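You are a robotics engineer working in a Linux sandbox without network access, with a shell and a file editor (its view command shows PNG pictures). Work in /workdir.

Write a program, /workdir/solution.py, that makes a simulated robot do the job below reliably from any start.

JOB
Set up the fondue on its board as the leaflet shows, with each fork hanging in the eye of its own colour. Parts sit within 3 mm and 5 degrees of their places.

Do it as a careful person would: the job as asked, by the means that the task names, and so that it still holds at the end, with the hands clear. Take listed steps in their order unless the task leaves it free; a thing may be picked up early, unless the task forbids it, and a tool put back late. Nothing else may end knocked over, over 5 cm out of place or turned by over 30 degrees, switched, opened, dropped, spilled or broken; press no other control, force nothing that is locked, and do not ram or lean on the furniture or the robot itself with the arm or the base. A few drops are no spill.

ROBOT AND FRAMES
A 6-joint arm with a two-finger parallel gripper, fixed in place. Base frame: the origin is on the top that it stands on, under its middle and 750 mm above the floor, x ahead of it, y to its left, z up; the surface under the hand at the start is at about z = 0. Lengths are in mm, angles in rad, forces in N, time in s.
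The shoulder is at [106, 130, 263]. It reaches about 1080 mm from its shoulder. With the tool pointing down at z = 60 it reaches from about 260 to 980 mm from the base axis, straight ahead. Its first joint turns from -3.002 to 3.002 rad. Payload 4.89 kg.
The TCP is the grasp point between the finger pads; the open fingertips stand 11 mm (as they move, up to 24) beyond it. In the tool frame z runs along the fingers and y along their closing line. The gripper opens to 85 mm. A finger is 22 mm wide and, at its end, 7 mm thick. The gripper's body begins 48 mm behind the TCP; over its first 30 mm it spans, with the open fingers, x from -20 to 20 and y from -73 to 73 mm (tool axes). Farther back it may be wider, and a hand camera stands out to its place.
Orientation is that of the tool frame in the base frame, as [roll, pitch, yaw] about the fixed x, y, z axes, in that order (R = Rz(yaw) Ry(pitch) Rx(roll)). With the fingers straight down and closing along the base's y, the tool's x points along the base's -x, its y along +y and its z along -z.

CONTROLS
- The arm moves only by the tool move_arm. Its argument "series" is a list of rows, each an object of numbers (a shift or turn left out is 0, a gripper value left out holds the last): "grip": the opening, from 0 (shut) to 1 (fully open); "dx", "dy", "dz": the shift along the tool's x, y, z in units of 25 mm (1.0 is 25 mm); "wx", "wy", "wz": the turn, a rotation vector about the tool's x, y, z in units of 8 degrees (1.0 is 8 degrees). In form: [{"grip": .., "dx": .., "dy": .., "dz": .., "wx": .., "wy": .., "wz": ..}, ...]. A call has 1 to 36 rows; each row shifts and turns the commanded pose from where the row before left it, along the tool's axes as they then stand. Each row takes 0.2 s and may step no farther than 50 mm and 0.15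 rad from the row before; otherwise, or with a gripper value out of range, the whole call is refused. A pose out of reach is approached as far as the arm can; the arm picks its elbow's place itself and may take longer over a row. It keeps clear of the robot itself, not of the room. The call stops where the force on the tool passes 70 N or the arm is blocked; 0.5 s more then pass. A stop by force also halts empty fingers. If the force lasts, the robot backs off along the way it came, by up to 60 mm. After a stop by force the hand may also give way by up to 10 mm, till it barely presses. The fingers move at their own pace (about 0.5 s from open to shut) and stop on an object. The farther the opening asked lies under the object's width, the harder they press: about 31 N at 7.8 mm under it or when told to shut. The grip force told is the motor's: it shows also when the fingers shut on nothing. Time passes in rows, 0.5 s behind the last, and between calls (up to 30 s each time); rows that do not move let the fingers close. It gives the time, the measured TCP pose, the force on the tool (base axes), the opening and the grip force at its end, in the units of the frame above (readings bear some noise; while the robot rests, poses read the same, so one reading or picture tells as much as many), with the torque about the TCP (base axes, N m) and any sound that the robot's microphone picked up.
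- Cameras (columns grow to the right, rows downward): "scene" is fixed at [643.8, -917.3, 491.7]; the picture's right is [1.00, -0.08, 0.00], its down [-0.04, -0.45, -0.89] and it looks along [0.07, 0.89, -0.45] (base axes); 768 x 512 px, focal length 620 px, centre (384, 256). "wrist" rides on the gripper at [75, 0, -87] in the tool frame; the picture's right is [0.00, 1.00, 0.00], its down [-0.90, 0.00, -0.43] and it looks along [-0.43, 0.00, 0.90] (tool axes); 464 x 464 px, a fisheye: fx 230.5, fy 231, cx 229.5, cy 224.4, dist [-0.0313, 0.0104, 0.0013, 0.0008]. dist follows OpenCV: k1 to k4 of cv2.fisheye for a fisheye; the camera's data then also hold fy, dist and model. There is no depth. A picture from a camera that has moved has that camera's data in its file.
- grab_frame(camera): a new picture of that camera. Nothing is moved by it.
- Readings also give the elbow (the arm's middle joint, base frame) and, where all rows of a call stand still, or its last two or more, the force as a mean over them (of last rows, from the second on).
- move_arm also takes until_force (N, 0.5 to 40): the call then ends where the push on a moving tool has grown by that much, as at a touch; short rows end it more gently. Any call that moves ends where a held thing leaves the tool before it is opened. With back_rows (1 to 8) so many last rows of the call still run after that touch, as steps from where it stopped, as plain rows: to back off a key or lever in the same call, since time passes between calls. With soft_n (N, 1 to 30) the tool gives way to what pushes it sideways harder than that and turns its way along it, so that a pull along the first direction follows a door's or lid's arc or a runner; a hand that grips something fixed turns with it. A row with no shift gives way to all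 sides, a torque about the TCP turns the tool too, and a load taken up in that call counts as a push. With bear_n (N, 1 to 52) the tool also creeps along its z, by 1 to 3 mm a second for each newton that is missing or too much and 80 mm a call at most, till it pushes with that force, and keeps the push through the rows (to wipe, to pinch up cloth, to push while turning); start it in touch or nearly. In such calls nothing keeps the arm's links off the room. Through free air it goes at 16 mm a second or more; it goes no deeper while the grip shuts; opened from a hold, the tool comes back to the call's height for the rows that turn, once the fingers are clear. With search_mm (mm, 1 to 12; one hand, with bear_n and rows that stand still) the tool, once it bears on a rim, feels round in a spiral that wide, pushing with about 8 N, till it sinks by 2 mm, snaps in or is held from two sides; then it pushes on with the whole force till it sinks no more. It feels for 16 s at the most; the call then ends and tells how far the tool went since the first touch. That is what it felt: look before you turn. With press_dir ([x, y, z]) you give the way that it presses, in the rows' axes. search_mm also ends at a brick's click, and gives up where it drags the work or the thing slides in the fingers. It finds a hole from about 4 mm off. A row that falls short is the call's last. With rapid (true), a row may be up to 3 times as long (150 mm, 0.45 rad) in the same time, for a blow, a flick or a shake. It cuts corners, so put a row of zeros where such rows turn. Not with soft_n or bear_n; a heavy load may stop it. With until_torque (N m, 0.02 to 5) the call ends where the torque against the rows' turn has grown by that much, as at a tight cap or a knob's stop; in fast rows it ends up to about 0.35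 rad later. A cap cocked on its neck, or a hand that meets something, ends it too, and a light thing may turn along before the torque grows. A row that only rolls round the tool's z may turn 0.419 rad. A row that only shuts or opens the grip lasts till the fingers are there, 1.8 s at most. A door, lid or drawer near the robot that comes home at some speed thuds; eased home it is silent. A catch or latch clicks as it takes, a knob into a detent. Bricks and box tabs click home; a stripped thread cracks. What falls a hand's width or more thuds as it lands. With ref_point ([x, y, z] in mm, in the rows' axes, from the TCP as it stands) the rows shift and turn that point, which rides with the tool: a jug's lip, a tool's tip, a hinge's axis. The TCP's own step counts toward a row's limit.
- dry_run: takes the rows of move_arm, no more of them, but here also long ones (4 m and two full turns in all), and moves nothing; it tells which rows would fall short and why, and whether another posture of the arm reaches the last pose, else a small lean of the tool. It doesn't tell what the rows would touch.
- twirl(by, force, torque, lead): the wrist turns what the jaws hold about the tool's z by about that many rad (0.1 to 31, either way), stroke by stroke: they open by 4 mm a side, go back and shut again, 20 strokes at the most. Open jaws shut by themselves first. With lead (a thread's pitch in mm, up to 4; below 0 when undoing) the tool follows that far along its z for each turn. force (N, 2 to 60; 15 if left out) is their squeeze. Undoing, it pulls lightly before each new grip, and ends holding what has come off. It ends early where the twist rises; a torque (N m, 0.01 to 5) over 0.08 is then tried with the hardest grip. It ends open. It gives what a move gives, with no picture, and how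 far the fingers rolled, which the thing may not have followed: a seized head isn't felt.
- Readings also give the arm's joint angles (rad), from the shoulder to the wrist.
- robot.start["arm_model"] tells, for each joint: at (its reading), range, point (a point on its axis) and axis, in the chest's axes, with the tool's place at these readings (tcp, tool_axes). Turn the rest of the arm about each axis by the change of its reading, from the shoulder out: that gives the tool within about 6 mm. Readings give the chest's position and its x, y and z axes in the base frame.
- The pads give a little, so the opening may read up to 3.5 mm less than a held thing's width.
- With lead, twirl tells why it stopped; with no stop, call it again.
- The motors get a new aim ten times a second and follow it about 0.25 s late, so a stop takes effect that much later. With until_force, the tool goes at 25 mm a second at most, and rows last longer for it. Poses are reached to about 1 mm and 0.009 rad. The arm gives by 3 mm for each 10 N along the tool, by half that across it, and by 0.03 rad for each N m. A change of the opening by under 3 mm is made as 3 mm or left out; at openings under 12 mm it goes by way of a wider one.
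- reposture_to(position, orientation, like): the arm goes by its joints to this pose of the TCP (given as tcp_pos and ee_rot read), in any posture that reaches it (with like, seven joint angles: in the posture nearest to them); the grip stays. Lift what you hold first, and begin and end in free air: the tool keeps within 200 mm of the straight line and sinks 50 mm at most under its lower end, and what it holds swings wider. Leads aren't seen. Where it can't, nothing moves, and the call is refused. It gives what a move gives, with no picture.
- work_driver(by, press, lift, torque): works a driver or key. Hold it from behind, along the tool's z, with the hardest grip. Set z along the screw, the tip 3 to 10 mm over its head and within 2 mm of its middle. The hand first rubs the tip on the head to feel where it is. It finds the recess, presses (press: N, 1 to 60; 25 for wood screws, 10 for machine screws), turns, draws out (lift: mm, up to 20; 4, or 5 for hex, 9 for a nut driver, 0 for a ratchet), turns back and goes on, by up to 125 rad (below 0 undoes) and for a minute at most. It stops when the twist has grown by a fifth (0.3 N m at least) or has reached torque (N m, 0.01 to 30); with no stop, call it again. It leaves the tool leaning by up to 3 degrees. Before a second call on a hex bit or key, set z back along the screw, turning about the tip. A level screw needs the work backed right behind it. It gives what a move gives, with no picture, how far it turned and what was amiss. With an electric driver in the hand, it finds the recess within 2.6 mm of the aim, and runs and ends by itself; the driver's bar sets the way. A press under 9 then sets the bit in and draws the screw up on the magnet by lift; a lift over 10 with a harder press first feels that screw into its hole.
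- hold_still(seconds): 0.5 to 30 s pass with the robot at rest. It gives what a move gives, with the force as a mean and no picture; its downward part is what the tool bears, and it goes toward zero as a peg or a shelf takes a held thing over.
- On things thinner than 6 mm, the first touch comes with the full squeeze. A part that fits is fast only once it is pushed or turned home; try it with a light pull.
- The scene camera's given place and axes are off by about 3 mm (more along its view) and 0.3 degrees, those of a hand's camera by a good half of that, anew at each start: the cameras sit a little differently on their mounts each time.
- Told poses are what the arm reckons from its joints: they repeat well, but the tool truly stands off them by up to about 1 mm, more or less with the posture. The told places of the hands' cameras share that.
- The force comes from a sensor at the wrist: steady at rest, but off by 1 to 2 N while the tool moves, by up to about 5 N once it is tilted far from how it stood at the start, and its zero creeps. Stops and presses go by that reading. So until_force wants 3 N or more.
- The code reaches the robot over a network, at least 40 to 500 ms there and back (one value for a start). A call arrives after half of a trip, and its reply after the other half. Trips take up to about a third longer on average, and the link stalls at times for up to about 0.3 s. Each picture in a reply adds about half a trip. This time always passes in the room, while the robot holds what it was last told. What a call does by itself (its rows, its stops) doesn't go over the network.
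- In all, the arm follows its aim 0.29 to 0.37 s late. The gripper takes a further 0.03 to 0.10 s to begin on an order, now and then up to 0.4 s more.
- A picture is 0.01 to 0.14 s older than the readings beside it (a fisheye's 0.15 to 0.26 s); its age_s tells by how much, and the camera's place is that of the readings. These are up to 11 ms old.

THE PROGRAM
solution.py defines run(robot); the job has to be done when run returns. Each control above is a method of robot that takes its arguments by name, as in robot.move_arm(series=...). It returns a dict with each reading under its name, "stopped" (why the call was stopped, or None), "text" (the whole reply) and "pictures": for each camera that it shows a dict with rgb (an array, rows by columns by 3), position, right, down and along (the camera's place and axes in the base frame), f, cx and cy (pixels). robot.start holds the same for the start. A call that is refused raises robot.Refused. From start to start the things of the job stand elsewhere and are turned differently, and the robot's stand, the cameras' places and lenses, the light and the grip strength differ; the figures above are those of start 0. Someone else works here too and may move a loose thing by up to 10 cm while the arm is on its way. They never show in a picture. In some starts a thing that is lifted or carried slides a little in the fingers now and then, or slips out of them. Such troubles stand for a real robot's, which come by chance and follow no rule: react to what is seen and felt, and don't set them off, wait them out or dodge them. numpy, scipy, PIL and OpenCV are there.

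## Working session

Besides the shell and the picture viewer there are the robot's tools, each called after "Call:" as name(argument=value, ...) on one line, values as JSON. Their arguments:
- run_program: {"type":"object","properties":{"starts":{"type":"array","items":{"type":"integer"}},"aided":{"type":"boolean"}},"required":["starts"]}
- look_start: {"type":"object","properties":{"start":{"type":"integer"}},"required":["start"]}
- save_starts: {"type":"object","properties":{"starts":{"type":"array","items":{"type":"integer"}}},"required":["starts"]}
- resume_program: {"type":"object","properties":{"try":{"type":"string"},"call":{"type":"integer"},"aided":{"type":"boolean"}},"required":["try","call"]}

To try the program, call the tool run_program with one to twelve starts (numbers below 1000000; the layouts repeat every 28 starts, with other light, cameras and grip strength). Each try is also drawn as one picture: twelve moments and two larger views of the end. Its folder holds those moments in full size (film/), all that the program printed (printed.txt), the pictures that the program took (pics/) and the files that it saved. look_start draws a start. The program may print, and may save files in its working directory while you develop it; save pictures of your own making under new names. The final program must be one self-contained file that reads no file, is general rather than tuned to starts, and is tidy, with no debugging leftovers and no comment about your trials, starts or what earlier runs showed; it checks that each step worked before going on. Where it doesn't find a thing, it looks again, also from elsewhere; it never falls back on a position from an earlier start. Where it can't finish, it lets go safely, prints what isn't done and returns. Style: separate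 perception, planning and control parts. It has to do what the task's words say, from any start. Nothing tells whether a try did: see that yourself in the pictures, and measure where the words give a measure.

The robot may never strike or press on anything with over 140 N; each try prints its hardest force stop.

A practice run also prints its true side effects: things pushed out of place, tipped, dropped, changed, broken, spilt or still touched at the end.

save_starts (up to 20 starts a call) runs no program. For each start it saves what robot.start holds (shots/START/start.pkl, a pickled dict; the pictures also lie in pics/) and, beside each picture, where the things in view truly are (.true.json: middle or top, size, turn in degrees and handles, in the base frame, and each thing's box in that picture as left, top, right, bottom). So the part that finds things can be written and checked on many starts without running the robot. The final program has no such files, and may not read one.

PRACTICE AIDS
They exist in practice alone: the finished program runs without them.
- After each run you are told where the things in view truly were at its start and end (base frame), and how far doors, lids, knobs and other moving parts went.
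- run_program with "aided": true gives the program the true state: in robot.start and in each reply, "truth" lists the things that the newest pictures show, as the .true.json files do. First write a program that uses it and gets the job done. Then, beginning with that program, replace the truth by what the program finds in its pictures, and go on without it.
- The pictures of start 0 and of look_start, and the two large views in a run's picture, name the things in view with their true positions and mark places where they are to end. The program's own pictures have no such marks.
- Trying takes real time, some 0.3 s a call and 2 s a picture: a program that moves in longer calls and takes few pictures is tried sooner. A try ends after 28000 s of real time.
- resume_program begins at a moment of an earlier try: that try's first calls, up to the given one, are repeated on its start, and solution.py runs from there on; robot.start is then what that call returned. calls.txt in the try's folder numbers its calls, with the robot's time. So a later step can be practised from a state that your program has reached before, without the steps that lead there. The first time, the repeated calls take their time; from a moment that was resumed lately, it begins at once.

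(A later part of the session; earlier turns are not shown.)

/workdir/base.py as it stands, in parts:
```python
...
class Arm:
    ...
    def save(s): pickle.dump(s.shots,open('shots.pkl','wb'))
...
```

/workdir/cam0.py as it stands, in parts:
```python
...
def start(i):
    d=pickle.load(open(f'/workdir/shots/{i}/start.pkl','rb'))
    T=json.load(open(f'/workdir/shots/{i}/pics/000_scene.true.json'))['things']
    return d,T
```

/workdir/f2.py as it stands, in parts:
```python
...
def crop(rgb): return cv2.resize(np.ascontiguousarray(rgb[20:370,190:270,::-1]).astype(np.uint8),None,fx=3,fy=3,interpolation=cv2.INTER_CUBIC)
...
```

```bash
cd /workdir && grep -n "^class \|^def \|    def \|^# " solution.py
```

```text
17:# ======================================================================================
18:# Geometry helpers
19:# ======================================================================================
26:def unit(v):
31:def pose(position=(0, 0, 0), rotation=np.eye(3)):
37:def shift(x=0.0, y=0.0, z=0.0):
41:def spin(axis, angle):
45:def step(delta):
50:def difference(A, B):
56:def inverse(T):
60:def carry(T, points):
64:def moved(T, by):
68:def flat(x, y, z=0.0, yaw=0.0):
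72:def yaw_of(T):
76:def lean_of(T):
80:def swing(a, b):
86:def wrap(angle, period=TURN):
90:def heading(angle):
94:def hand_down(yaw=0.0, lean=0.0):
99:def fingertip(gap):
105:class Box:
110:    def placed(self, T):
113:    def distance(self, points):
118:    def hides(self, points, eye):
127:class Tube:
135:    def placed(self, T):
138:    def distance(self, points):
145:    def bottom(self):
149:    def hides(self, points, eye, skin=0.8):
160:def nearest(solids, points):
171:# ======================================================================================
172:# The fondue set: measures, outlines and looks
173:# ======================================================================================
175:# Weights of red, green and blue that make a surface stand out from what lies round it.
187:def edges(count, **values):
194:def rim(radius, z, cue, centre=(0, 0), bore=False, under=False, count=None, **kind):
204:def label(radius, low, high, cue):
213:def border(a, b, cue, count=24):
220:def rod(a, b, radii, cue, count=12, either=False):
226:def ring_of_balls(radius, z, size):
231:def corner_balls(xs, ys):
236:class Shape:
243:    def solids_at(self, T):
246:    def bottom(self, T):
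259:def brass_ring(centre, outer, inner, z):
263:def eye_outline(index, colour):
269:def printed(*corners):
276:def board_shape(eye_colours=()):
292:def fork_shape(colour):
363:def lying(x, y, z, direction):
369:class Part:
392:class Toppling:
403:def tilted(name, tilt):
410:def is_toppled(name, T):
414:def misfit(name, A, B):
424:def is_askew(name, T):
429:class World:
432:    def __init__(self):
439:    def solids(self, *without):
443:    def whereabouts(self, name):
448:    def hazards(self, *without):
451:    def seat(self, name):
456:    def is_over_board(self, point, margin=10.0):
460:    def forks_on_rest(self):
464:    def relocate(self, name, T):
473:    def with_poses(self, changes):
479:    def place_fork_rest(self):
485:    def outline_table(self):
492:    def depth_on_table(self, points):
496:# ======================================================================================
497:# Perception: pictures, and the fit of an outline to their edges
498:# ======================================================================================
500:def hand_solids(tool, gap):
510:def ramp(value, low, high):
514:def surface_looks(rgb):
518:    def tint(middle, width, vivid):
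527:class View:
530:    def __init__(self, picture, tool, gap, mount):
543:    def white_balance(rgb):
554:    def camera(self):
557:    def project(self, points):
565:    def inside(self, pixels):
568:    def sees(self, points, solids=()):
576:    def sample(image, pixels):
580:    def look(self, name):
593:    def look_at(self, name, points):
597:class Trace:
600:    def __init__(self, view, shape, T, others=()):
620:    def __len__(self):
623:    def across(self, offsets):
627:    def contrast(self, at):
634:    def match(self, reach):
647:    def motion(self, frame):
655:class Fit:
661:    def merit(self):
665:def best_first(fits):
671:# How far a fit may shift and turn a thing.
678:def robust(offsets, weights, reach):
682:def likeness(views, shape, T, others=()):
689:def best_turned(views, shape, T, others, trust=0.0):
693:    def score(turn):
700:def slide_onto_edges(views, shape, T, others):
709:def fit_pose(views, shape, guess, freedom=ON_TABLE, frame=None, others=(), reaches=(4, 3, 2, 1.5, 1.5, 1.5)):
716:    def current():
735:def calibrate(views, shape, guess, others=()):
761:def pooled_support(view, world, names):
769:def best_fit(views, shape, guess, **options):
775:def side_of_eye(view, colour, eye, others):
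794:# ======================================================================================
795:# Perception: finding things
796:# ======================================================================================
798:class Floorplan:
801:    def __init__(self, views, low, high, cell):
806:    def layers(self, z):
817:    def blend(self, key, z, draw, unseen):
825:    def look(self, name, z):
828:    def slope(self, cue, either, z):
830:        def draw(view, pixels):
836:    def gather(self, image, offsets, weights):
846:def circle(*radii):
850:def lattice(xs, ys):
854:def on_leaflet(look, up, *across):
859:def fork_signs(colour):
865:# What a thing shows from above: kinds of surface, each at a height and at points round the thing's origin.
888:# Spots on the parts themselves, which tell them from other round things, and one end from the other.
900:def at_height(points, z):
904:def sign_score(plan, signs, T):
916:def rim_score(plan, shape, z):
929:def peaks(plan, score, blur, count):
938:def candidates(plan, name, z):
950:def best_views(views, point, count=4):
956:def fits_at(views, world, name, x, y, z, yaw):
971:def can_rest(world, name, T):
981:def skin_match(views, world, name, T):
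993:def vetted(fits, views, world, name):
995:    def weight(fit):
1002:def find(plan, world, name, levels=(0.0,)):
1009:def find_askew(views, world, name, T):
1020:def find_toppled(plan, world, name):
1026:    def near(T):
1039:def find_anyhow(plan, world, name, levels, maybe_toppled):
1051:def is_plain(name, fits):
1057:def read_eye_colours(views, board):
1067:# ======================================================================================
1068:# Planning: kinematics and clearance
1069:# ======================================================================================
1071:class Kinematics:
1074:    def __init__(self, start):
1079:        def in_plane(v):
1090:    def links(self, q):
1095:        def raised(angle):
1110:    def forward(self, q):
1113:    def solve(self, T):
1132:    def slack(self, q):
1139:def finger_balls(gap):
1146:def hand_balls(gap):
1161:def segment_distance(points, a, b):
1169:class Clearance:
1174:    def __init__(self, kinematics, solids, grasping=False):
1178:    def arm_balls(self, q):
1191:    def __call__(self, q, gap, load=None):
1219:# ======================================================================================
1220:# Planning: holds and transfers
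1221:# ======================================================================================
1228:class Hold:
1238:    def entry(self):
1243:def pad_corners(width):
1247:def pinch(width, lean):
1253:def far_cup_holds():
1261:def fork_holds():
1263:    def hold(ahead, depth, yaw, lean, width, cost, seats):
1275:def righting_holds(name):
1287:def holds(name, T):
1306:def like_poses(name, T, on_table=False):
1313:def stance_costs(clearance, tools, hold, rise):
1331:class Transfer:
1339:def target_costs(kin, world, name, hold, spot):
1349:class Transfers:
1352:    def __init__(self, kin, world, name, seating_only=False):
1362:    def to(self, spot):
1375:def plan_targets(kin, world, name, hold, spot, q_now):
1382:def free_spots(world, name, count=10):
1403:def price(transfers):
1407:def plan_parking(kin, world, name):
1412:def plan_clearing(kin, world, name):
1429:def plan_move(kin, world, name):
1452:def plan_leaflet_shift(kin, world, name, home, present_price):
1471:# ======================================================================================
1472:# Planning: routes
1473:# ======================================================================================
1478:def between(corners, pace=0.04):
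1484:def straight(A, B, pace=4.0):
1491:def waypoints(kin, start, goal, upright):
1511:def plan_route(clearance, start, goal, gap, load=None, upright=None, widening=0.15):
1518:    def penalties(q):
1553:def looking_at(target, distance, yaw, slant):
1559:# ======================================================================================
1560:# Looking round
1561:# ======================================================================================
1568:# Where the camera looks (distance and bearing from the first joint), which way it faces from there, and its slant.
1575:class Scout:
1578:    def __init__(self, pilot):
1582:    def look(self):
1595:    def bearing(self, place):
1598:    def view_of(self, target, distance, turn, slants):
1606:    def views_round(self, target, distance, turns=(0, 70, -70)):
1610:    def sweep(self, fan):
1617:    def survey(self):
1639:    def identify_landmarks(self, views):
1645:    def identify(self, name, views, levels=None):
1666:    def calibrate(self):
1687:    def fit(self, name, views, guess=None, **options):
1691:    def measure(self, name, views):
1695:    def levels(self, name):
1701:    def search(self, name):
1721:    def search_round(self, name, T):
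1737:    def board_is_there(self, view):
1747:    def measure_load(self, view):
1754:    def fit_in_seat(self, name, views, leeway=1.0):
1765:    def is_seated(self, name, views, leeway=1.0):
1772:    def inspect(self):
1788:# ======================================================================================
1789:# Control
1790:# ======================================================================================
1792:class Trouble(Exception):
1796:class Bump(Trouble):
1800:class Lost(Exception):
1804:class Arm:
1808:    def __init__(self, robot):
1813:    def pose(self):
1817:    def joints(self):
1821:    def gap(self):
1825:    def force(self):
1829:    def row(A, B):
1833:    def send(self, rows, **options):
1840:    def follow(self, path, stride=42.0, gap=None, **options):
1868:    def line(self, target, stride=25.0, **options):
1871:    def settle(self, target, point=(0, 0, 0), within=0.35):
1881:    def grip(self, gap):
1884:    def rest(self, seconds=0.6):
1887:    def can_follow(self, poses):
1895:    def look(self):
1902:def check(stopped):
1910:class Load:
1917:class Pilot:
1921:    def __init__(self, robot, world):
1925:    def clearance(self):
1929:    def route(self, target, gap):
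1944:    def go(self, target, gap=None, then=()):
1954:    def rise_to(self, height):
1959:    def is_free(self, target, gap):
1964:# ======================================================================================
1965:# The job
1966:# ======================================================================================
1974:def centred(in_hand, hold):
1979:class Job:
1980:    def __init__(self, robot):
1990:    def approach(self, transfers):
1999:    def aim(self, name, views):
2012:    def take(self, transfers):
2035:    def holds_load(self):
2038:    def check_load(self):
2043:    def tool_over(self, target, height):
2046:    def height_over(self, target):
2049:    def carry_over(self, spot):
2058:    def lower(self, target, entry, end=-8.0):
2070:    def is_home(self, target, short):
2081:    def probes(self, target):
2092:    def feel_for_seat(self, target, end=-8.0):
2103:    def thread(self, target):
2116:    def hang(self, target):
2125:    def let_go(self):
2132:    def seat(self):
2156:    def set_down(self, spots):
2169:    def move_leaflet(self, target):
2193:    def free_hand(self):
2201:    def recover(self):
2218:    def clear_doubts(self):
2231:    def persist(self, action):
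2246:    def give_up(self):
2258:    def remaining(self):
2261:    def plan(self, name):
2281:    def advance(self):
2299:    def return_leaflet(self):
2304:    def final_look(self):
2308:    def assemble(self):
2322:def run(robot):
```

```bash
cd /workdir && sed -n 1788,2330p solution.py
```

```text
# ======================================================================================
# Control
# ======================================================================================

class Trouble(Exception):
    """A step did not go as planned."""


class Bump(Trouble):
    """The arm met something, or did not get where it was sent."""


class Lost(Exception):
    """A thing can't be found or can't be brought to its place."""


class Arm:
    """Moves the tool along poses and keeps the newest readings."""
    FULL_GAP, MAX_ROWS = 85.0, 36

    def __init__(self, robot):
        self.robot, self.reading = robot, robot.start
        self.mount = np.eye(4)

    @property
    def pose(self):
        return pose(self.reading["tcp_pos"], Rotation.from_euler("xyz", self.reading["ee_rot"]).as_matrix())

    @property
    def joints(self):
        return np.delete(np.array(self.reading["joint angles"], float), 2)

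    @property
    def gap(self):
        return float(self.reading["finger_gap"])

    @property
    def force(self):
        return np.array(self.reading.get("mean force", self.reading["contact_force"]), float)

    @staticmethod
    def row(A, B):
        d = difference(A, B)
        return dict(zip(("dx", "dy", "dz", "wx", "wy", "wz"), map(float, np.r_[d[:3] / 25, d[3:] / (8 * DEG)])))

    def send(self, rows, **options):
        try:
            self.reading = self.robot.move_arm(series=rows, **options)
        except self.robot.Refused as refusal:
            return f"the move was refused: {refusal}"
        return self.reading["stopped"]

    def follow(self, path, stride=42.0, gap=None, **options):
        """Runs through a dense list of poses, easing in and out. Gives the reason if the call was stopped."""
        steps = np.diff(path[:, :3, 3], axis=0)
        shifts = np.linalg.norm(steps, axis=1)
        bends = np.r_[0, np.linalg.norm(np.diff(unit(steps), axis=0), axis=1)] * (shifts > 2)
        turns = Rotation.from_matrix(path[:-1, :3, :3].transpose(0, 2, 1) @ path[1:, :3, :3]).magnitude()
        marks = np.r_[0, np.cumsum(np.maximum(shifts, turns * 330) / stride + bends + 1e-9)]
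        count = int(marks[-1] + 2.2) if marks[-1] > 0.25 else 1
        paces = np.minimum(np.minimum(np.arange(count) + 0.7, count - 0.3 - np.arange(count)) / 2, 1)
        stops = []
        for at in np.interp(np.cumsum(paces) / paces.sum() * marks[-1], marks, np.arange(len(path))):
            i = min(int(at), len(path) - 2)
            stops.append(path[i] @ step(difference(path[i], path[i + 1]) * (at - i)))
        for first in range(0, count, self.MAX_ROWS):
            poses = [self.pose] + stops[first:first + self.MAX_ROWS]
            if np.linalg.norm(poses[1][:3, 3] - poses[0][:3, 3]) > 49 or \
                    np.linalg.norm(difference(*poses[:2])[3:]) > 0.148:
                return "the arm is off its path"
            rows = [self.row(A, B) for A, B in zip(poses, poses[1:])]
            if gap is not None:
                rows[0]["grip"] = gap / self.FULL_GAP
            stopped = self.send(rows, **options)
            if stopped:
                return stopped
        if np.linalg.norm(self.pose[:3, 3] - path[-1][:3, 3]) > 12:
            return "the arm fell short"
        return None

    def line(self, target, stride=25.0, **options):
        return self.follow(straight(self.pose, target), stride, **options)

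    def settle(self, target, point=(0, 0, 0), within=0.35):
        """Small corrections till this point of the tool is over its place at target."""
        for _ in range(3):
            if np.linalg.norm((carry(self.pose, point) - carry(target, point))[:2]) < within:
                break
            stopped = self.send([self.row(self.pose, target), {"dx": 0.0}])
            if stopped:
                return stopped
        return None

    def grip(self, gap):
        self.send([{"grip": gap / self.FULL_GAP}, {"dx": 0.0}, {"dx": 0.0}])

    def rest(self, seconds=0.6):
        self.reading = self.robot.hold_still(seconds=seconds)

    def can_follow(self, poses):
        poses = [self.pose, *poses]
        try:
            reply = self.robot.dry_run(series=[self.row(A, B) for A, B in zip(poses, poses[1:])])
        except self.robot.Refused:
            return False
        return not reply.get("would fall short")

    def look(self):
        """A picture from the hand's camera, taken once the arm has come to rest."""
        self.rest(0.5)
        picture = self.robot.grab_frame(camera="wrist")["pictures"]["wrist"]
        return View(picture, self.pose, self.gap, self.mount)


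def check(stopped):
    if stopped and "left the tool" in stopped:
        raise Trouble("it slipped out of the fingers")
    if stopped:
        raise Bump(stopped)


@dataclass
class Load:
    name: str
    hold: Hold
    in_hand: np.ndarray  # the part's pose in the tool frame
    first_down: np.ndarray  # which way was down in the tool frame when it was taken


class Pilot:
    """Takes the hand and its load along planned routes."""
    SAG = 14.0  # room that is kept under a load, since it may slide

    def __init__(self, robot, world):
        self.arm, self.kin, self.world = Arm(robot), Kinematics(robot.start), world
        self.load = None

    def clearance(self):
        held = self.load and self.load.name
        return Clearance(self.kin, self.world.solids(held) + self.world.hazards(held))

    def route(self, target, gap):
        goal, load, balls, upright = self.kin.solve(target)[0], self.load, None, None
        if self.kin.slack(goal) < JOINT_SLACK / 2:
            return None
        if load:
            own = SHAPES[load.name].balls
            balls = np.column_stack([carry(load.in_hand, own[:, :3]), own[:, 3]])
            if load.name not in FORKS and load.hold.seats:
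                upright = load.in_hand[:3, 2]
                balls = np.vstack([balls, balls - self.SAG * np.r_[upright, 0]])
        path = plan_route(self.clearance(), self.arm.joints, goal, gap, balls, upright)
        if path is None and load:
            path = plan_route(self.clearance(), self.arm.joints, goal, gap, balls, upright, widening=0.03)
        return None if path is None else self.kin.forward(path)

    def go(self, target, gap=None, then=()):
        """Goes to target, if there is a way there and on through the poses that are to follow."""
        path = self.route(target, self.arm.gap if gap is None else max(gap, self.arm.gap))
        if path is None:
            return False
        if not self.arm.can_follow([*path[np.linspace(0, len(path) - 1, min(len(path), 30)).astype(int)][1:], *then]):
            return False
        check(self.arm.follow(path, 32 if self.load else 42, gap))
        return True

    def rise_to(self, height):
        """Takes the hand straight up, as far as it gets without touching anything."""
        if self.arm.pose[2, 3] < height:
            self.arm.line(moved(self.arm.pose, (height - self.arm.pose[2, 3]) * Z), 5, until_force=12)

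    def is_free(self, target, gap):
        q = self.kin.solve(target)
        return self.kin.slack(q)[0] > JOINT_SLACK and self.clearance()(q, gap)[0] > 5


# ======================================================================================
# The job
# ======================================================================================

NEAR = 42.0  # how far before a grasp the last look is taken
PROBES = [(1, 0), (-1, 0), (0, 1), (0, -1), (2, 0)]  # steps round a seat that a part has missed
THREADED, BESIDE_EYE = 32.0, 14.5  # how far a fork is in when its eye is looked at, and how far off if it runs past
MAX_TROUBLES, MAX_MOVES = 7, 50


def centred(in_hand, hold):
    """The part's pose in the tool frame once the pads have squared it up between them."""
    return step(difference(ORIGIN, in_hand @ hold.entry) * (1, 0, 1, 0, 1, 0)) @ inverse(hold.tool)


class Job:
    def __init__(self, robot):
        self.world = World()
        self.pilot = Pilot(robot, self.world)
        self.arm, self.kin, self.scout = self.pilot.arm, self.pilot.kin, Scout(self.pilot)
        self.leaflet_home = None  # set while the leaflet stands aside
        self.bumps = 0  # in a row; each makes the next try take another hold
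        self.shaken = False  # whether something may have hit what is on the board

    # ---- taking

    def approach(self, transfers):
        first = 3 * self.bumps % len(transfers)
        for transfer in (transfers[first:] + transfers[:first])[:15]:
            hold = transfer.hold
            grasp = transfer.source @ hold.entry
            if self.pilot.go(grasp @ shift(z=-BACK_OFF), hold.width + hold.play, [grasp, moved(grasp, LIFT * Z)]):
                return transfer
        raise Bump("no way to reach it")

    def aim(self, name, views):
        """Measures the part, with one more view from where the hand now is."""
        views.append(self.scout.look())
        fit = self.scout.measure(name, views)
        newest = self.scout.fit(name, views[-1:], fit.pose, reaches=())
        if fit.merit < LIKELY or newest.support < 0.5 * fit.support:
            self.world.doubts.add(name)
            raise Trouble("it is not where it was")
        self.world.poses[name] = fit.pose
        self.world.doubts.discard(name)
        if self.world.doubts:
            raise Trouble("something near it has moved")

    def take(self, transfers):
        arm, world = self.arm, self.world
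        transfer = self.approach(transfers)
        name, hold, views = transfer.name, transfer.hold, []
        world.poses[name] = transfer.source
        self.aim(name, views)
        check(arm.line(world.poses[name] @ hold.entry @ shift(z=-NEAR), 8, until_force=9))
        self.aim(name, views)
        world.doubts.add(name)
        if name in world.seated:
            world.seated.remove(name)
        grasp = world.poses[name] @ hold.entry
        check(arm.line(grasp, 5, until_force=9) or arm.settle(grasp, within=0.6))
        arm.grip(0)
        if abs(arm.gap - hold.width + 0.5) > 3:
            raise Bump("the fingers missed it")
        self.pilot.load = Load(name, hold, centred(inverse(arm.pose) @ world.poses[name], hold), -arm.pose[2, :3])
        check(arm.line(moved(arm.pose, LIFT * Z), 8))
        self.check_load()
        return transfer

    # ---- putting

    def holds_load(self):
        return self.arm.gap > self.pilot.load.hold.width / 2

    def check_load(self):
        self.arm.rest()
        if not self.holds_load():
            raise Trouble("it slipped out of the fingers")

    def tool_over(self, target, height):
        return moved(target, height * Z) @ inverse(self.pilot.load.in_hand)

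    def height_over(self, target):
        return (self.arm.pose @ self.pilot.load.in_hand)[2, 3] - target[2, 3]

    def carry_over(self, spot):
        """Brings the load over its seat or over a spot on the table, and gives the pose that it is to take there."""
        load = self.pilot.load
        hover = PARTS[load.name].hover if spot is None else LIFT
        for target in plan_targets(self.kin, self.world, load.name, load.hold, spot, self.arm.joints)[:6]:
            if self.pilot.go(self.tool_over(target, hover), then=[self.tool_over(target, 0)]):
                return target
        return None

    def lower(self, target, entry, end=-8.0):
        """Lowers the load till it touches or is at the end height, lining it up shortly before it enters.

        Tells how far short of the target it stays."""
        arm, load = self.arm, self.pilot.load
        before = self.tool_over(target, entry + 8)
        foot = carry(load.in_hand, (0, 0, -FORK_BLADE if load.name in FORKS else 0))
        if not (arm.line(before, 3, until_force=5) or arm.settle(before, foot)):
            arm.line(self.tool_over(target, end), 1.5 if entry < 30 else 4, until_force=5)
        self.check_load()
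        return self.height_over(target)

    def is_home(self, target, short):
        """A part that stays short of its seat is caught on the rim, unless it has slid down in the fingers."""
        name, entry = self.pilot.load.name, PARTS[self.pilot.load.name].entry
        if name in FORKS:
            return short < entry - THREADED / 2
        if short < entry - 3:
            return True
        view, others = self.scout.look(), self.world.solids(name)
        home, caught = (likeness([view], SHAPES[name], moved(target, height * Z), others) for height in (0, entry))
        return home > caught

    def probes(self, target):
        """Poses at and round a seat; those that make up for a slide in the fingers come first.

        A fork sinks at its handle's end, which takes its tines the other way."""
        arm, load = self.arm, self.pilot.load
        pace, way = -4.5 if load.name in FORKS else 2.7, unit(np.cross(Z, arm.pose[:3, 1]))
        way *= -1 if way @ arm.pose[:3, :3] @ load.first_down > 0 else 1
        turned = [target @ spin(Z, turn * DEG) for turn in (4.5, -4.5) if load.name == "iron stand"]
        shifted = [moved(target, pace * (along * way + across * np.cross(Z, way))) for along, across in PROBES]
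        return [target, *turned, *shifted]

    def feel_for_seat(self, target, end=-8.0):
        """Lowers the load into its seat, and gives the pose at which it went in."""
        arm, entry = self.arm, PARTS[self.pilot.load.name].entry
        for aim in self.probes(target):
            check(arm.line(self.tool_over(aim, self.height_over(target)), 5))
            short = self.lower(aim, entry, end)
            if self.is_home(aim, short):
                return aim
            check(arm.line(self.tool_over(aim, max(short, entry) + 12), 5))
        raise Trouble("it does not go into its seat")

    def thread(self, target):
        """Brings a fork's tines through its eye, as a view confirms, and gives the pose at which they went in."""
        name, aim = self.pilot.load.name, target
        for _ in range(3):
            aim = self.feel_for_seat(aim, FORK_BLADE - THREADED)
            view = self.arm.look()
            side = side_of_eye(view, name.split()[0], target[:3, 3], self.world.solids(name, BOARD))
            if side == 0:
                return aim
            check(self.arm.line(self.tool_over(aim, FORK_BLADE + 12), 5))
            aim = moved(aim, side * BESIDE_EYE * unit((target - view.camera)[:3, 3] * (1, 1, 0)))
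        raise Trouble("it does not go into its eye")

    def hang(self, target):
        """A fork that has swung in the fingers is off at its tines, and much less so at its handle."""
        aim = self.thread(target)
        self.arm.line(self.tool_over(moved(target, (aim - target)[:3, 3] / 5), -8), 4, until_force=5)
        self.check_load()
        if self.height_over(target) > FORK_BLADE / 2:
            check(self.arm.line(self.tool_over(aim, FORK_BLADE + 12), 5))
            raise Trouble("it sticks at its eye")

    def let_go(self):
        arm, load = self.arm, self.pilot.load
        self.world.poses[load.name] = arm.pose @ load.in_hand
        arm.grip(load.hold.width + 0.6 * load.hold.play)
        self.pilot.load = None
        check(arm.line(arm.pose @ shift(z=-BACK_OFF), 15))

    def seat(self):
        world, name = self.world, self.pilot.load.name
        target = self.carry_over(None)
        if target is None:
            raise Bump("no way to carry it")
        on_board, view = inverse(world.poses[BOARD]) @ target, self.scout.look()
        if not self.scout.board_is_there(view) or BOARD in world.doubts:
            world.doubts.add(BOARD)
            raise Trouble("the board is not where it was")
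        if name in KEYED:
            self.scout.measure_load(view)
        target = world.poses[BOARD] @ on_board
        if name in FORKS:
            self.hang(target)
        else:
            self.feel_for_seat(target)
        self.let_go()
        world.poses[name] = target
        view = self.scout.look()  # from above, the stand's ring hides its legs
        if not self.scout.is_seated(name, [] if name == "iron stand" else [view]):
            raise Trouble("it does not sit right")
        world.seated.append(name)
        world.doubts.discard(name)

    def set_down(self, spots):
        name = self.pilot.load.name
        for spot in spots:
            target = self.carry_over(spot)
            if target is not None:
                self.lower(target, 0)
                self.let_go()
                self.world.poses[name] = target
                if name not in KEYED and not is_askew(name, target):
                    self.aim(name, [])
                return
        raise Trouble("no free spot to set it down")

    def move_leaflet(self, target):
        """Takes the leaflet by its top edge and stands it at a pose near by."""
        arm, world = self.arm, self.world
        if not self.scout.search("leaflet"):
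            raise Trouble("the leaflet is not where it was")
        for grip in LEAFLET_GRIPS:
            start, end = world.poses["leaflet"] @ grip, target @ grip
            if self.pilot.go(start @ shift(z=-BACK_OFF), 50, [start, end, end @ shift(z=-BACK_OFF)]):
                break
        else:
            raise Trouble("no way to reach the leaflet")
        world.doubts.add("leaflet")
        check(arm.line(start, 6, until_force=6))
        arm.grip(0)
        if arm.gap < 0.5:
            raise Trouble("the fingers missed the leaflet")
        check(arm.line(moved(start, 6 * Z), 2) or arm.line(moved(end, 6 * Z), 6) or arm.line(end, 2))
        arm.grip(50)
        world.poses["leaflet"] = target
        check(arm.line(arm.pose @ shift(z=-BACK_OFF), 15))
        self.scout.search("leaflet")

    # ---- troubles

    def free_hand(self):
        """Opens the fingers and draws them back from what is close to them."""
        arm = self.arm
        if arm.reading["finger_force"] > 5:
            arm.grip(min(arm.gap + 15, Arm.FULL_GAP))
        if Clearance(self.kin, self.world.solids())(arm.joints, arm.gap)[0] < 10:
            arm.line(arm.pose @ shift(z=-NEAR), 5, until_force=12)

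    def recover(self):
        """Gets the hand free and empty after a trouble."""
        arm, pilot, world = self.arm, self.pilot, self.world
        arm.rest()
        load = pilot.load
        if load and self.holds_load():
            if BOARD in world.doubts:
                pilot.rise_to(world.whereabouts(BOARD).high + 60)
            rise = 4 if load.name in FORKS else 0  # the fingertips may reach below a fork
            self.set_down([moved(spot, rise * Z) for spot in free_spots(world, load.name, 30)])
            world.doubts.add(load.name)
            return
        if load:
            world.poses[load.name], pilot.load = arm.pose @ load.in_hand, None
            self.shaken |= world.is_over_board(arm.pose[:3, 3], 100)
        self.free_hand()

    def clear_doubts(self):
        """Finds again what may have moved. A part that doesn't show up is looked for once more in its turn."""
        world = self.world
        for name in FINDING_ORDER:
            if name in world.doubts:
                if name in world.poses:
                    self.pilot.rise_to(world.whereabouts(name).high + 50)
                if name == BOARD:
                    self.scout.calibrate()
                elif not self.scout.search(name) and name in PARTS:
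                    world.poses.pop(name, None)
                world.doubts.discard(name)

    def persist(self, action):
        """Tries an action till it gets through."""
        self.bumps = 0
        for attempt in range(MAX_TROUBLES):
            try:
                if attempt:
                    self.recover()
                return action()
            except Trouble as trouble:
                reason = trouble
                if isinstance(trouble, Bump):
                    self.bumps += 1
                    self.shaken = True
        raise Lost(reason)

    def give_up(self):
        """Stands the load on whatever is under it, and clears the hand."""
        arm = self.arm
        arm.rest()
        if self.pilot.load and self.holds_load():
            arm.line(moved(arm.pose, -arm.pose[2, 3] * Z), 3, until_force=5)
        self.pilot.load = None
        self.free_hand()
        self.pilot.rise_to(arm.pose[2, 3] + 100)

    # ---- the whole

    def remaining(self):
        return [name for name in PARTS if name not in self.world.seated]

    def plan(self, name):
        """The transfers to try next for this part. What stands over its seat has to go first."""
        kin, world = self.kin, self.world
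        later = list(PARTS)[list(PARTS).index(name) + 1:] if name in STACK else []
        over = [other for other in later if other in world.poses
                and np.linalg.norm((world.poses[other] - world.seat(name))[:2, 3]) < 70]
        if over:
            return plan_parking(kin, world, max(over, key=lambda other: world.poses[other][2, 3]))
        if name not in world.poses and not self.scout.search(name):
            raise Lost(f"the {name} is nowhere to be seen")
        cost, transfers = plan_move(kin, world, name)
        home = world.poses["leaflet"] if self.leaflet_home is None else self.leaflet_home
        aside = plan_leaflet_shift(kin, world, name, home, cost)
        if aside is None:
            return transfers
        self.leaflet_home = home
        self.move_leaflet(aside)
        self.clear_doubts()
        return plan_move(kin, world, name)[1]

    def advance(self):
        """One move toward seating the next part."""
        self.clear_doubts()
        if self.shaken:
            self.scout.inspect()
            self.shaken = False
            self.clear_doubts()
        name = self.remaining()[0]
        transfers = self.plan(name)
        if not transfers:
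            self.world.doubts.add(name)
            raise Trouble(f"there is no hold on the {name}")
        transfer = self.take(transfers)
        if transfer.spot is None:
            self.seat()
        else:
            self.set_down([transfer.spot])

    def return_leaflet(self):
        self.clear_doubts()
        self.move_leaflet(self.leaflet_home)
        self.leaflet_home = None

    def final_look(self):
        self.clear_doubts()
        self.scout.inspect()

    def assemble(self):
        self.persist(self.scout.survey)
        for _ in range(MAX_MOVES):
            count = len(self.world.seated)
            self.persist(self.advance)
            if self.leaflet_home is not None and len(self.world.seated) > count:
                self.persist(self.return_leaflet)
            if not self.remaining():
                self.persist(self.final_look)
            if not self.remaining():
                return
        raise Lost("the parts don't stay in their places")


def run(robot):
    job = Job(robot)
    try:
        job.assemble()
    except Exception as reason:
        job.give_up()
        print(f"Stopped: {reason}. Not done: {', '.join(job.remaining()) or 'the last check'}.")
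    else:
        print("The fondue is set up.")
```

View /workdir/runs/038_start4029/film.png

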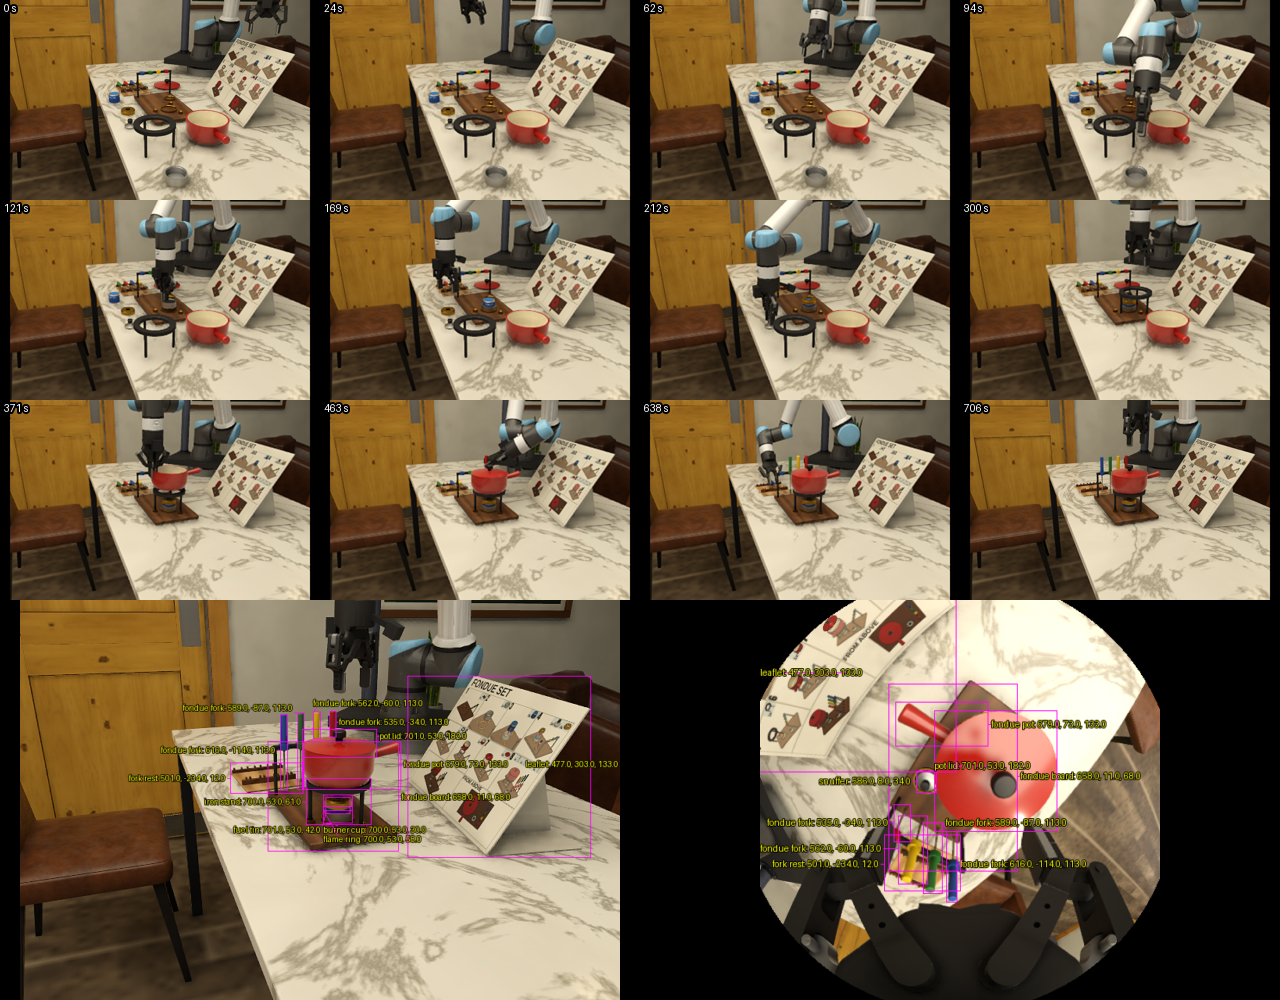

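```bash
cd /workdir && python3 - <<'E'
import glob,re,os
from PIL import Image, ImageDraw
def seq(d):
    L=[l.split() for l in open(d+'/calls.txt')]
    return L,''.join({'move_arm':'m','dry_run':'d','hold_still':'h','grab_frame':'g'}.get(l[3],'?') for l in L)
for st in (4029,4026,4023,4027):
    d=f'runs/038_start{st}'; L,s=seq(d)
    p=sorted(glob.glob(d+'/pics/*wrist.png'))
    print(st,len(p),s.count('g'),os.path.basename(p[0]),os.path.basename(p[1]),os.path.basename(p[-1]))
    for pat in ('hhgmmhg','ghm','mmmmhmmmm','hhgmmmm'):
        print('  ',pat,[(m.start()+1,L[m.start()][1],'g#',s[:m.start()].count('g')) for m in re.finditer(pat,s)])
E
ls runs/038_start4029/pics | head -12
```

```text
4029 83 82 000_wrist.png 005_wrist.png 510_wrist.png
   hhgmmhg [(178, '270.1', 'g#', 34)]
   ghm [(192, '284.6', 'g#', 37)]
   mmmmhmmmm [(370, '566.2', 'g#', 69), (389, '592.7', 'g#', 70)]
   hhgmmmm [(386, '588.8', 'g#', 69)]
4026 90 89 000_wrist.png 006_wrist.png 542_wrist.png
   hhgmmhg [(105, '169.9', 'g#', 24)]
   ghm []
   mmmmhmmmm []
   hhgmmmm []
4023 86 85 000_wrist.png 006_wrist.png 540_wrist.png
   hhgmmhg []
   ghm [(92, '159.1', 'g#', 19)]
   mmmmhmmmm []
   hhgmmmm []
4027 77 76 000_wrist.png 006_wrist.png 498_wrist.png
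   hhgmmhg []
   ghm []
   mmmmhmmmm [(417, '812.1', 'g#', 71)]
   hhgmmmm []
000_scene.json
000_scene.png
000_wrist.json
000_wrist.png
005_wrist.json
005_wrist.png
010_wrist.json
010_wrist.png
015_wrist.json
015_wrist.png
020_wrist.json
020_wrist.png
```

```bash
cd /workdir && python3 - <<'E'
import glob,os
from PIL import Image, ImageDraw
def sheet(st,idx,out,cols=4,sz=380):
    p=sorted(glob.glob(f'runs/038_start{st}/pics/*wrist.png'))[1:]
    rows=(len(idx)+cols-1)//cols
    S=Image.new('RGB',(cols*sz,rows*sz))
    for k,i in enumerate(idx):
        im=Image.open(p[i]).convert('RGB').resize((sz,sz),Image.LANCZOS)
        ImageDraw.Draw(im).text((4,4),f'{st} g{i} {os.path.basename(p[i])}',fill=(255,255,0))
        S.paste(im,((k%cols)*sz,(k//cols)*sz))
    S.save(out)
sheet(4029,range(31,43),'/tmp/s4029a.png')
sheet(4029,range(66,74),'/tmp/s4029b.png')
sheet(4026,range(20,28),'/tmp/s4026.png')
sheet(4023,range(14,26),'/tmp/s4023.png')
E
```

```text
(no output)
```

View /tmp/s4029a.png

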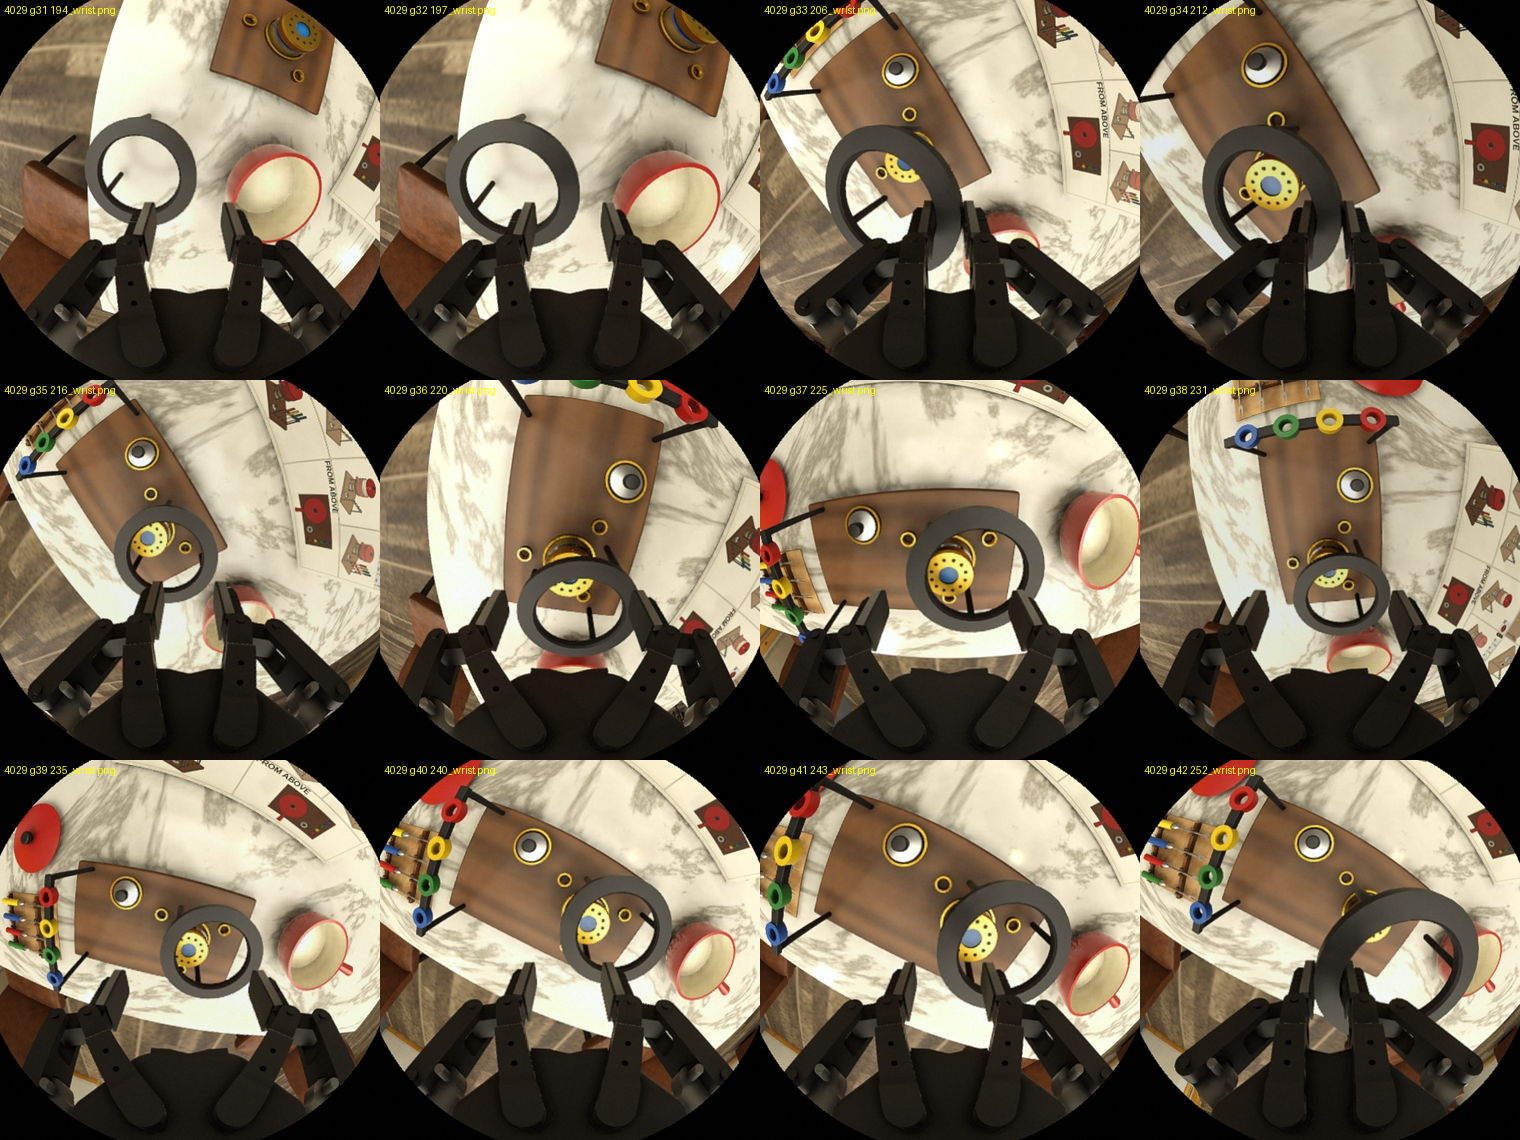

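View /tmp/s4029b.png

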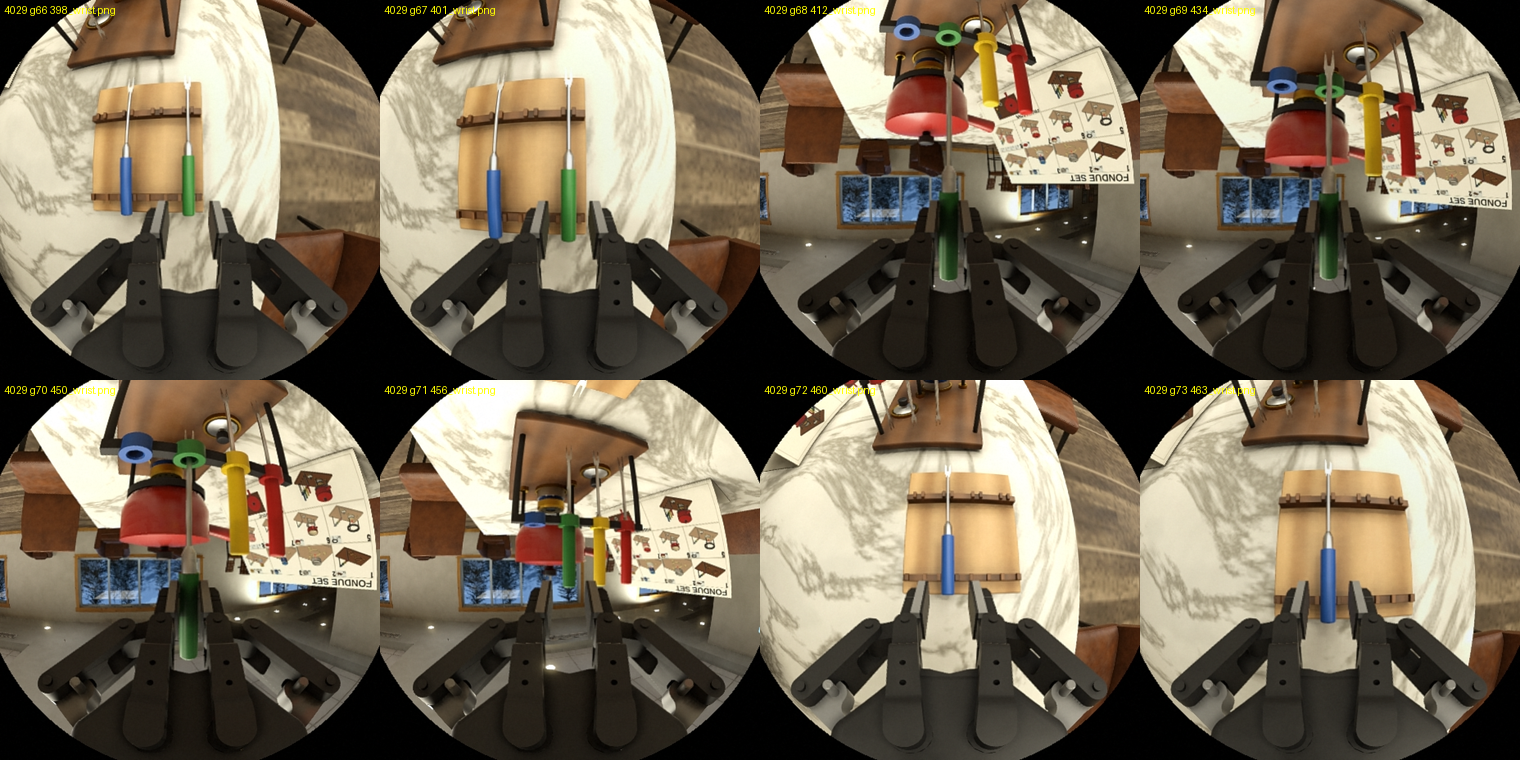

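View /tmp/s4026.png

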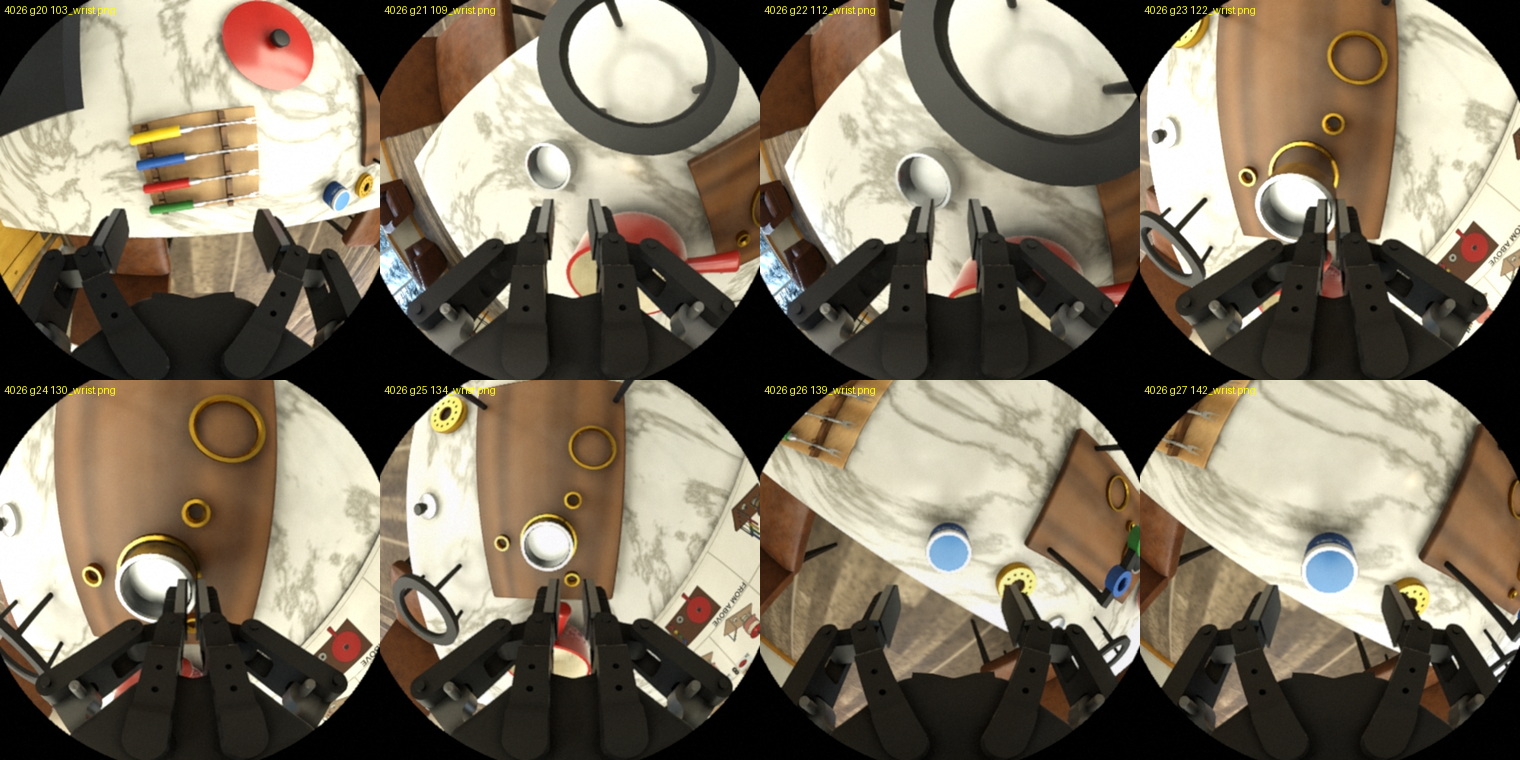

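View /tmp/s4023.png

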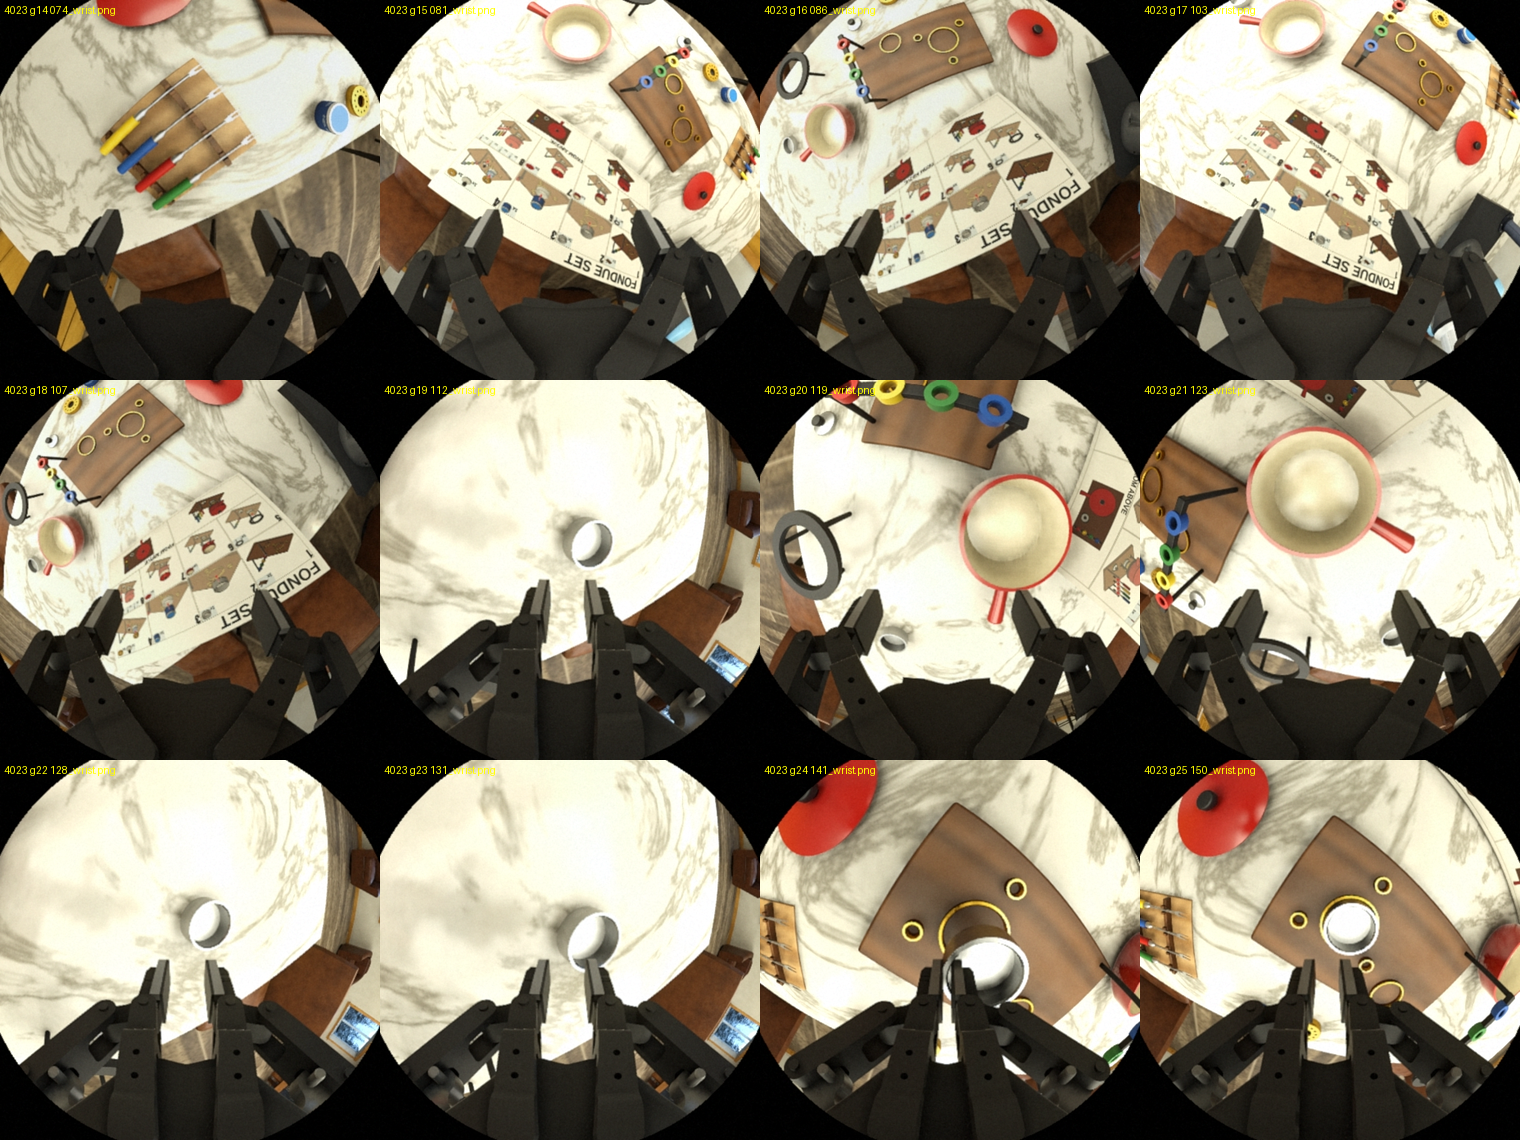

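```bash
cd /workdir && python3 - <<'E'
import glob,os
from PIL import Image, ImageDraw
ds=sorted(glob.glob('runs/038_start*'))
sz=400
S=Image.new('RGB',(4*sz,3*sz))
for k,d in enumerate(ds):
    p=sorted(glob.glob(d+'/pics/*wrist.png'))
    im=Image.open(p[-4] if d[-4:]!='4029' else p[-6]).convert('RGB').crop((72,20,392,340)).resize((sz,sz),Image.LANCZOS)
    ImageDraw.Draw(im).text((4,4),d[-4:],fill=(255,0,255))
    S.paste(im,((k%4)*sz,(k//4)*sz))
S.save('/tmp/ends.png')
E
for d in runs/038_*; do cmp $d/solution.py solution.py; done; python3 -m pyflakes solution.py; grep -n "open(\|truth\|pickle\|imwrite" solution.py
```

```text
python3.13: No module named pyflakes
```

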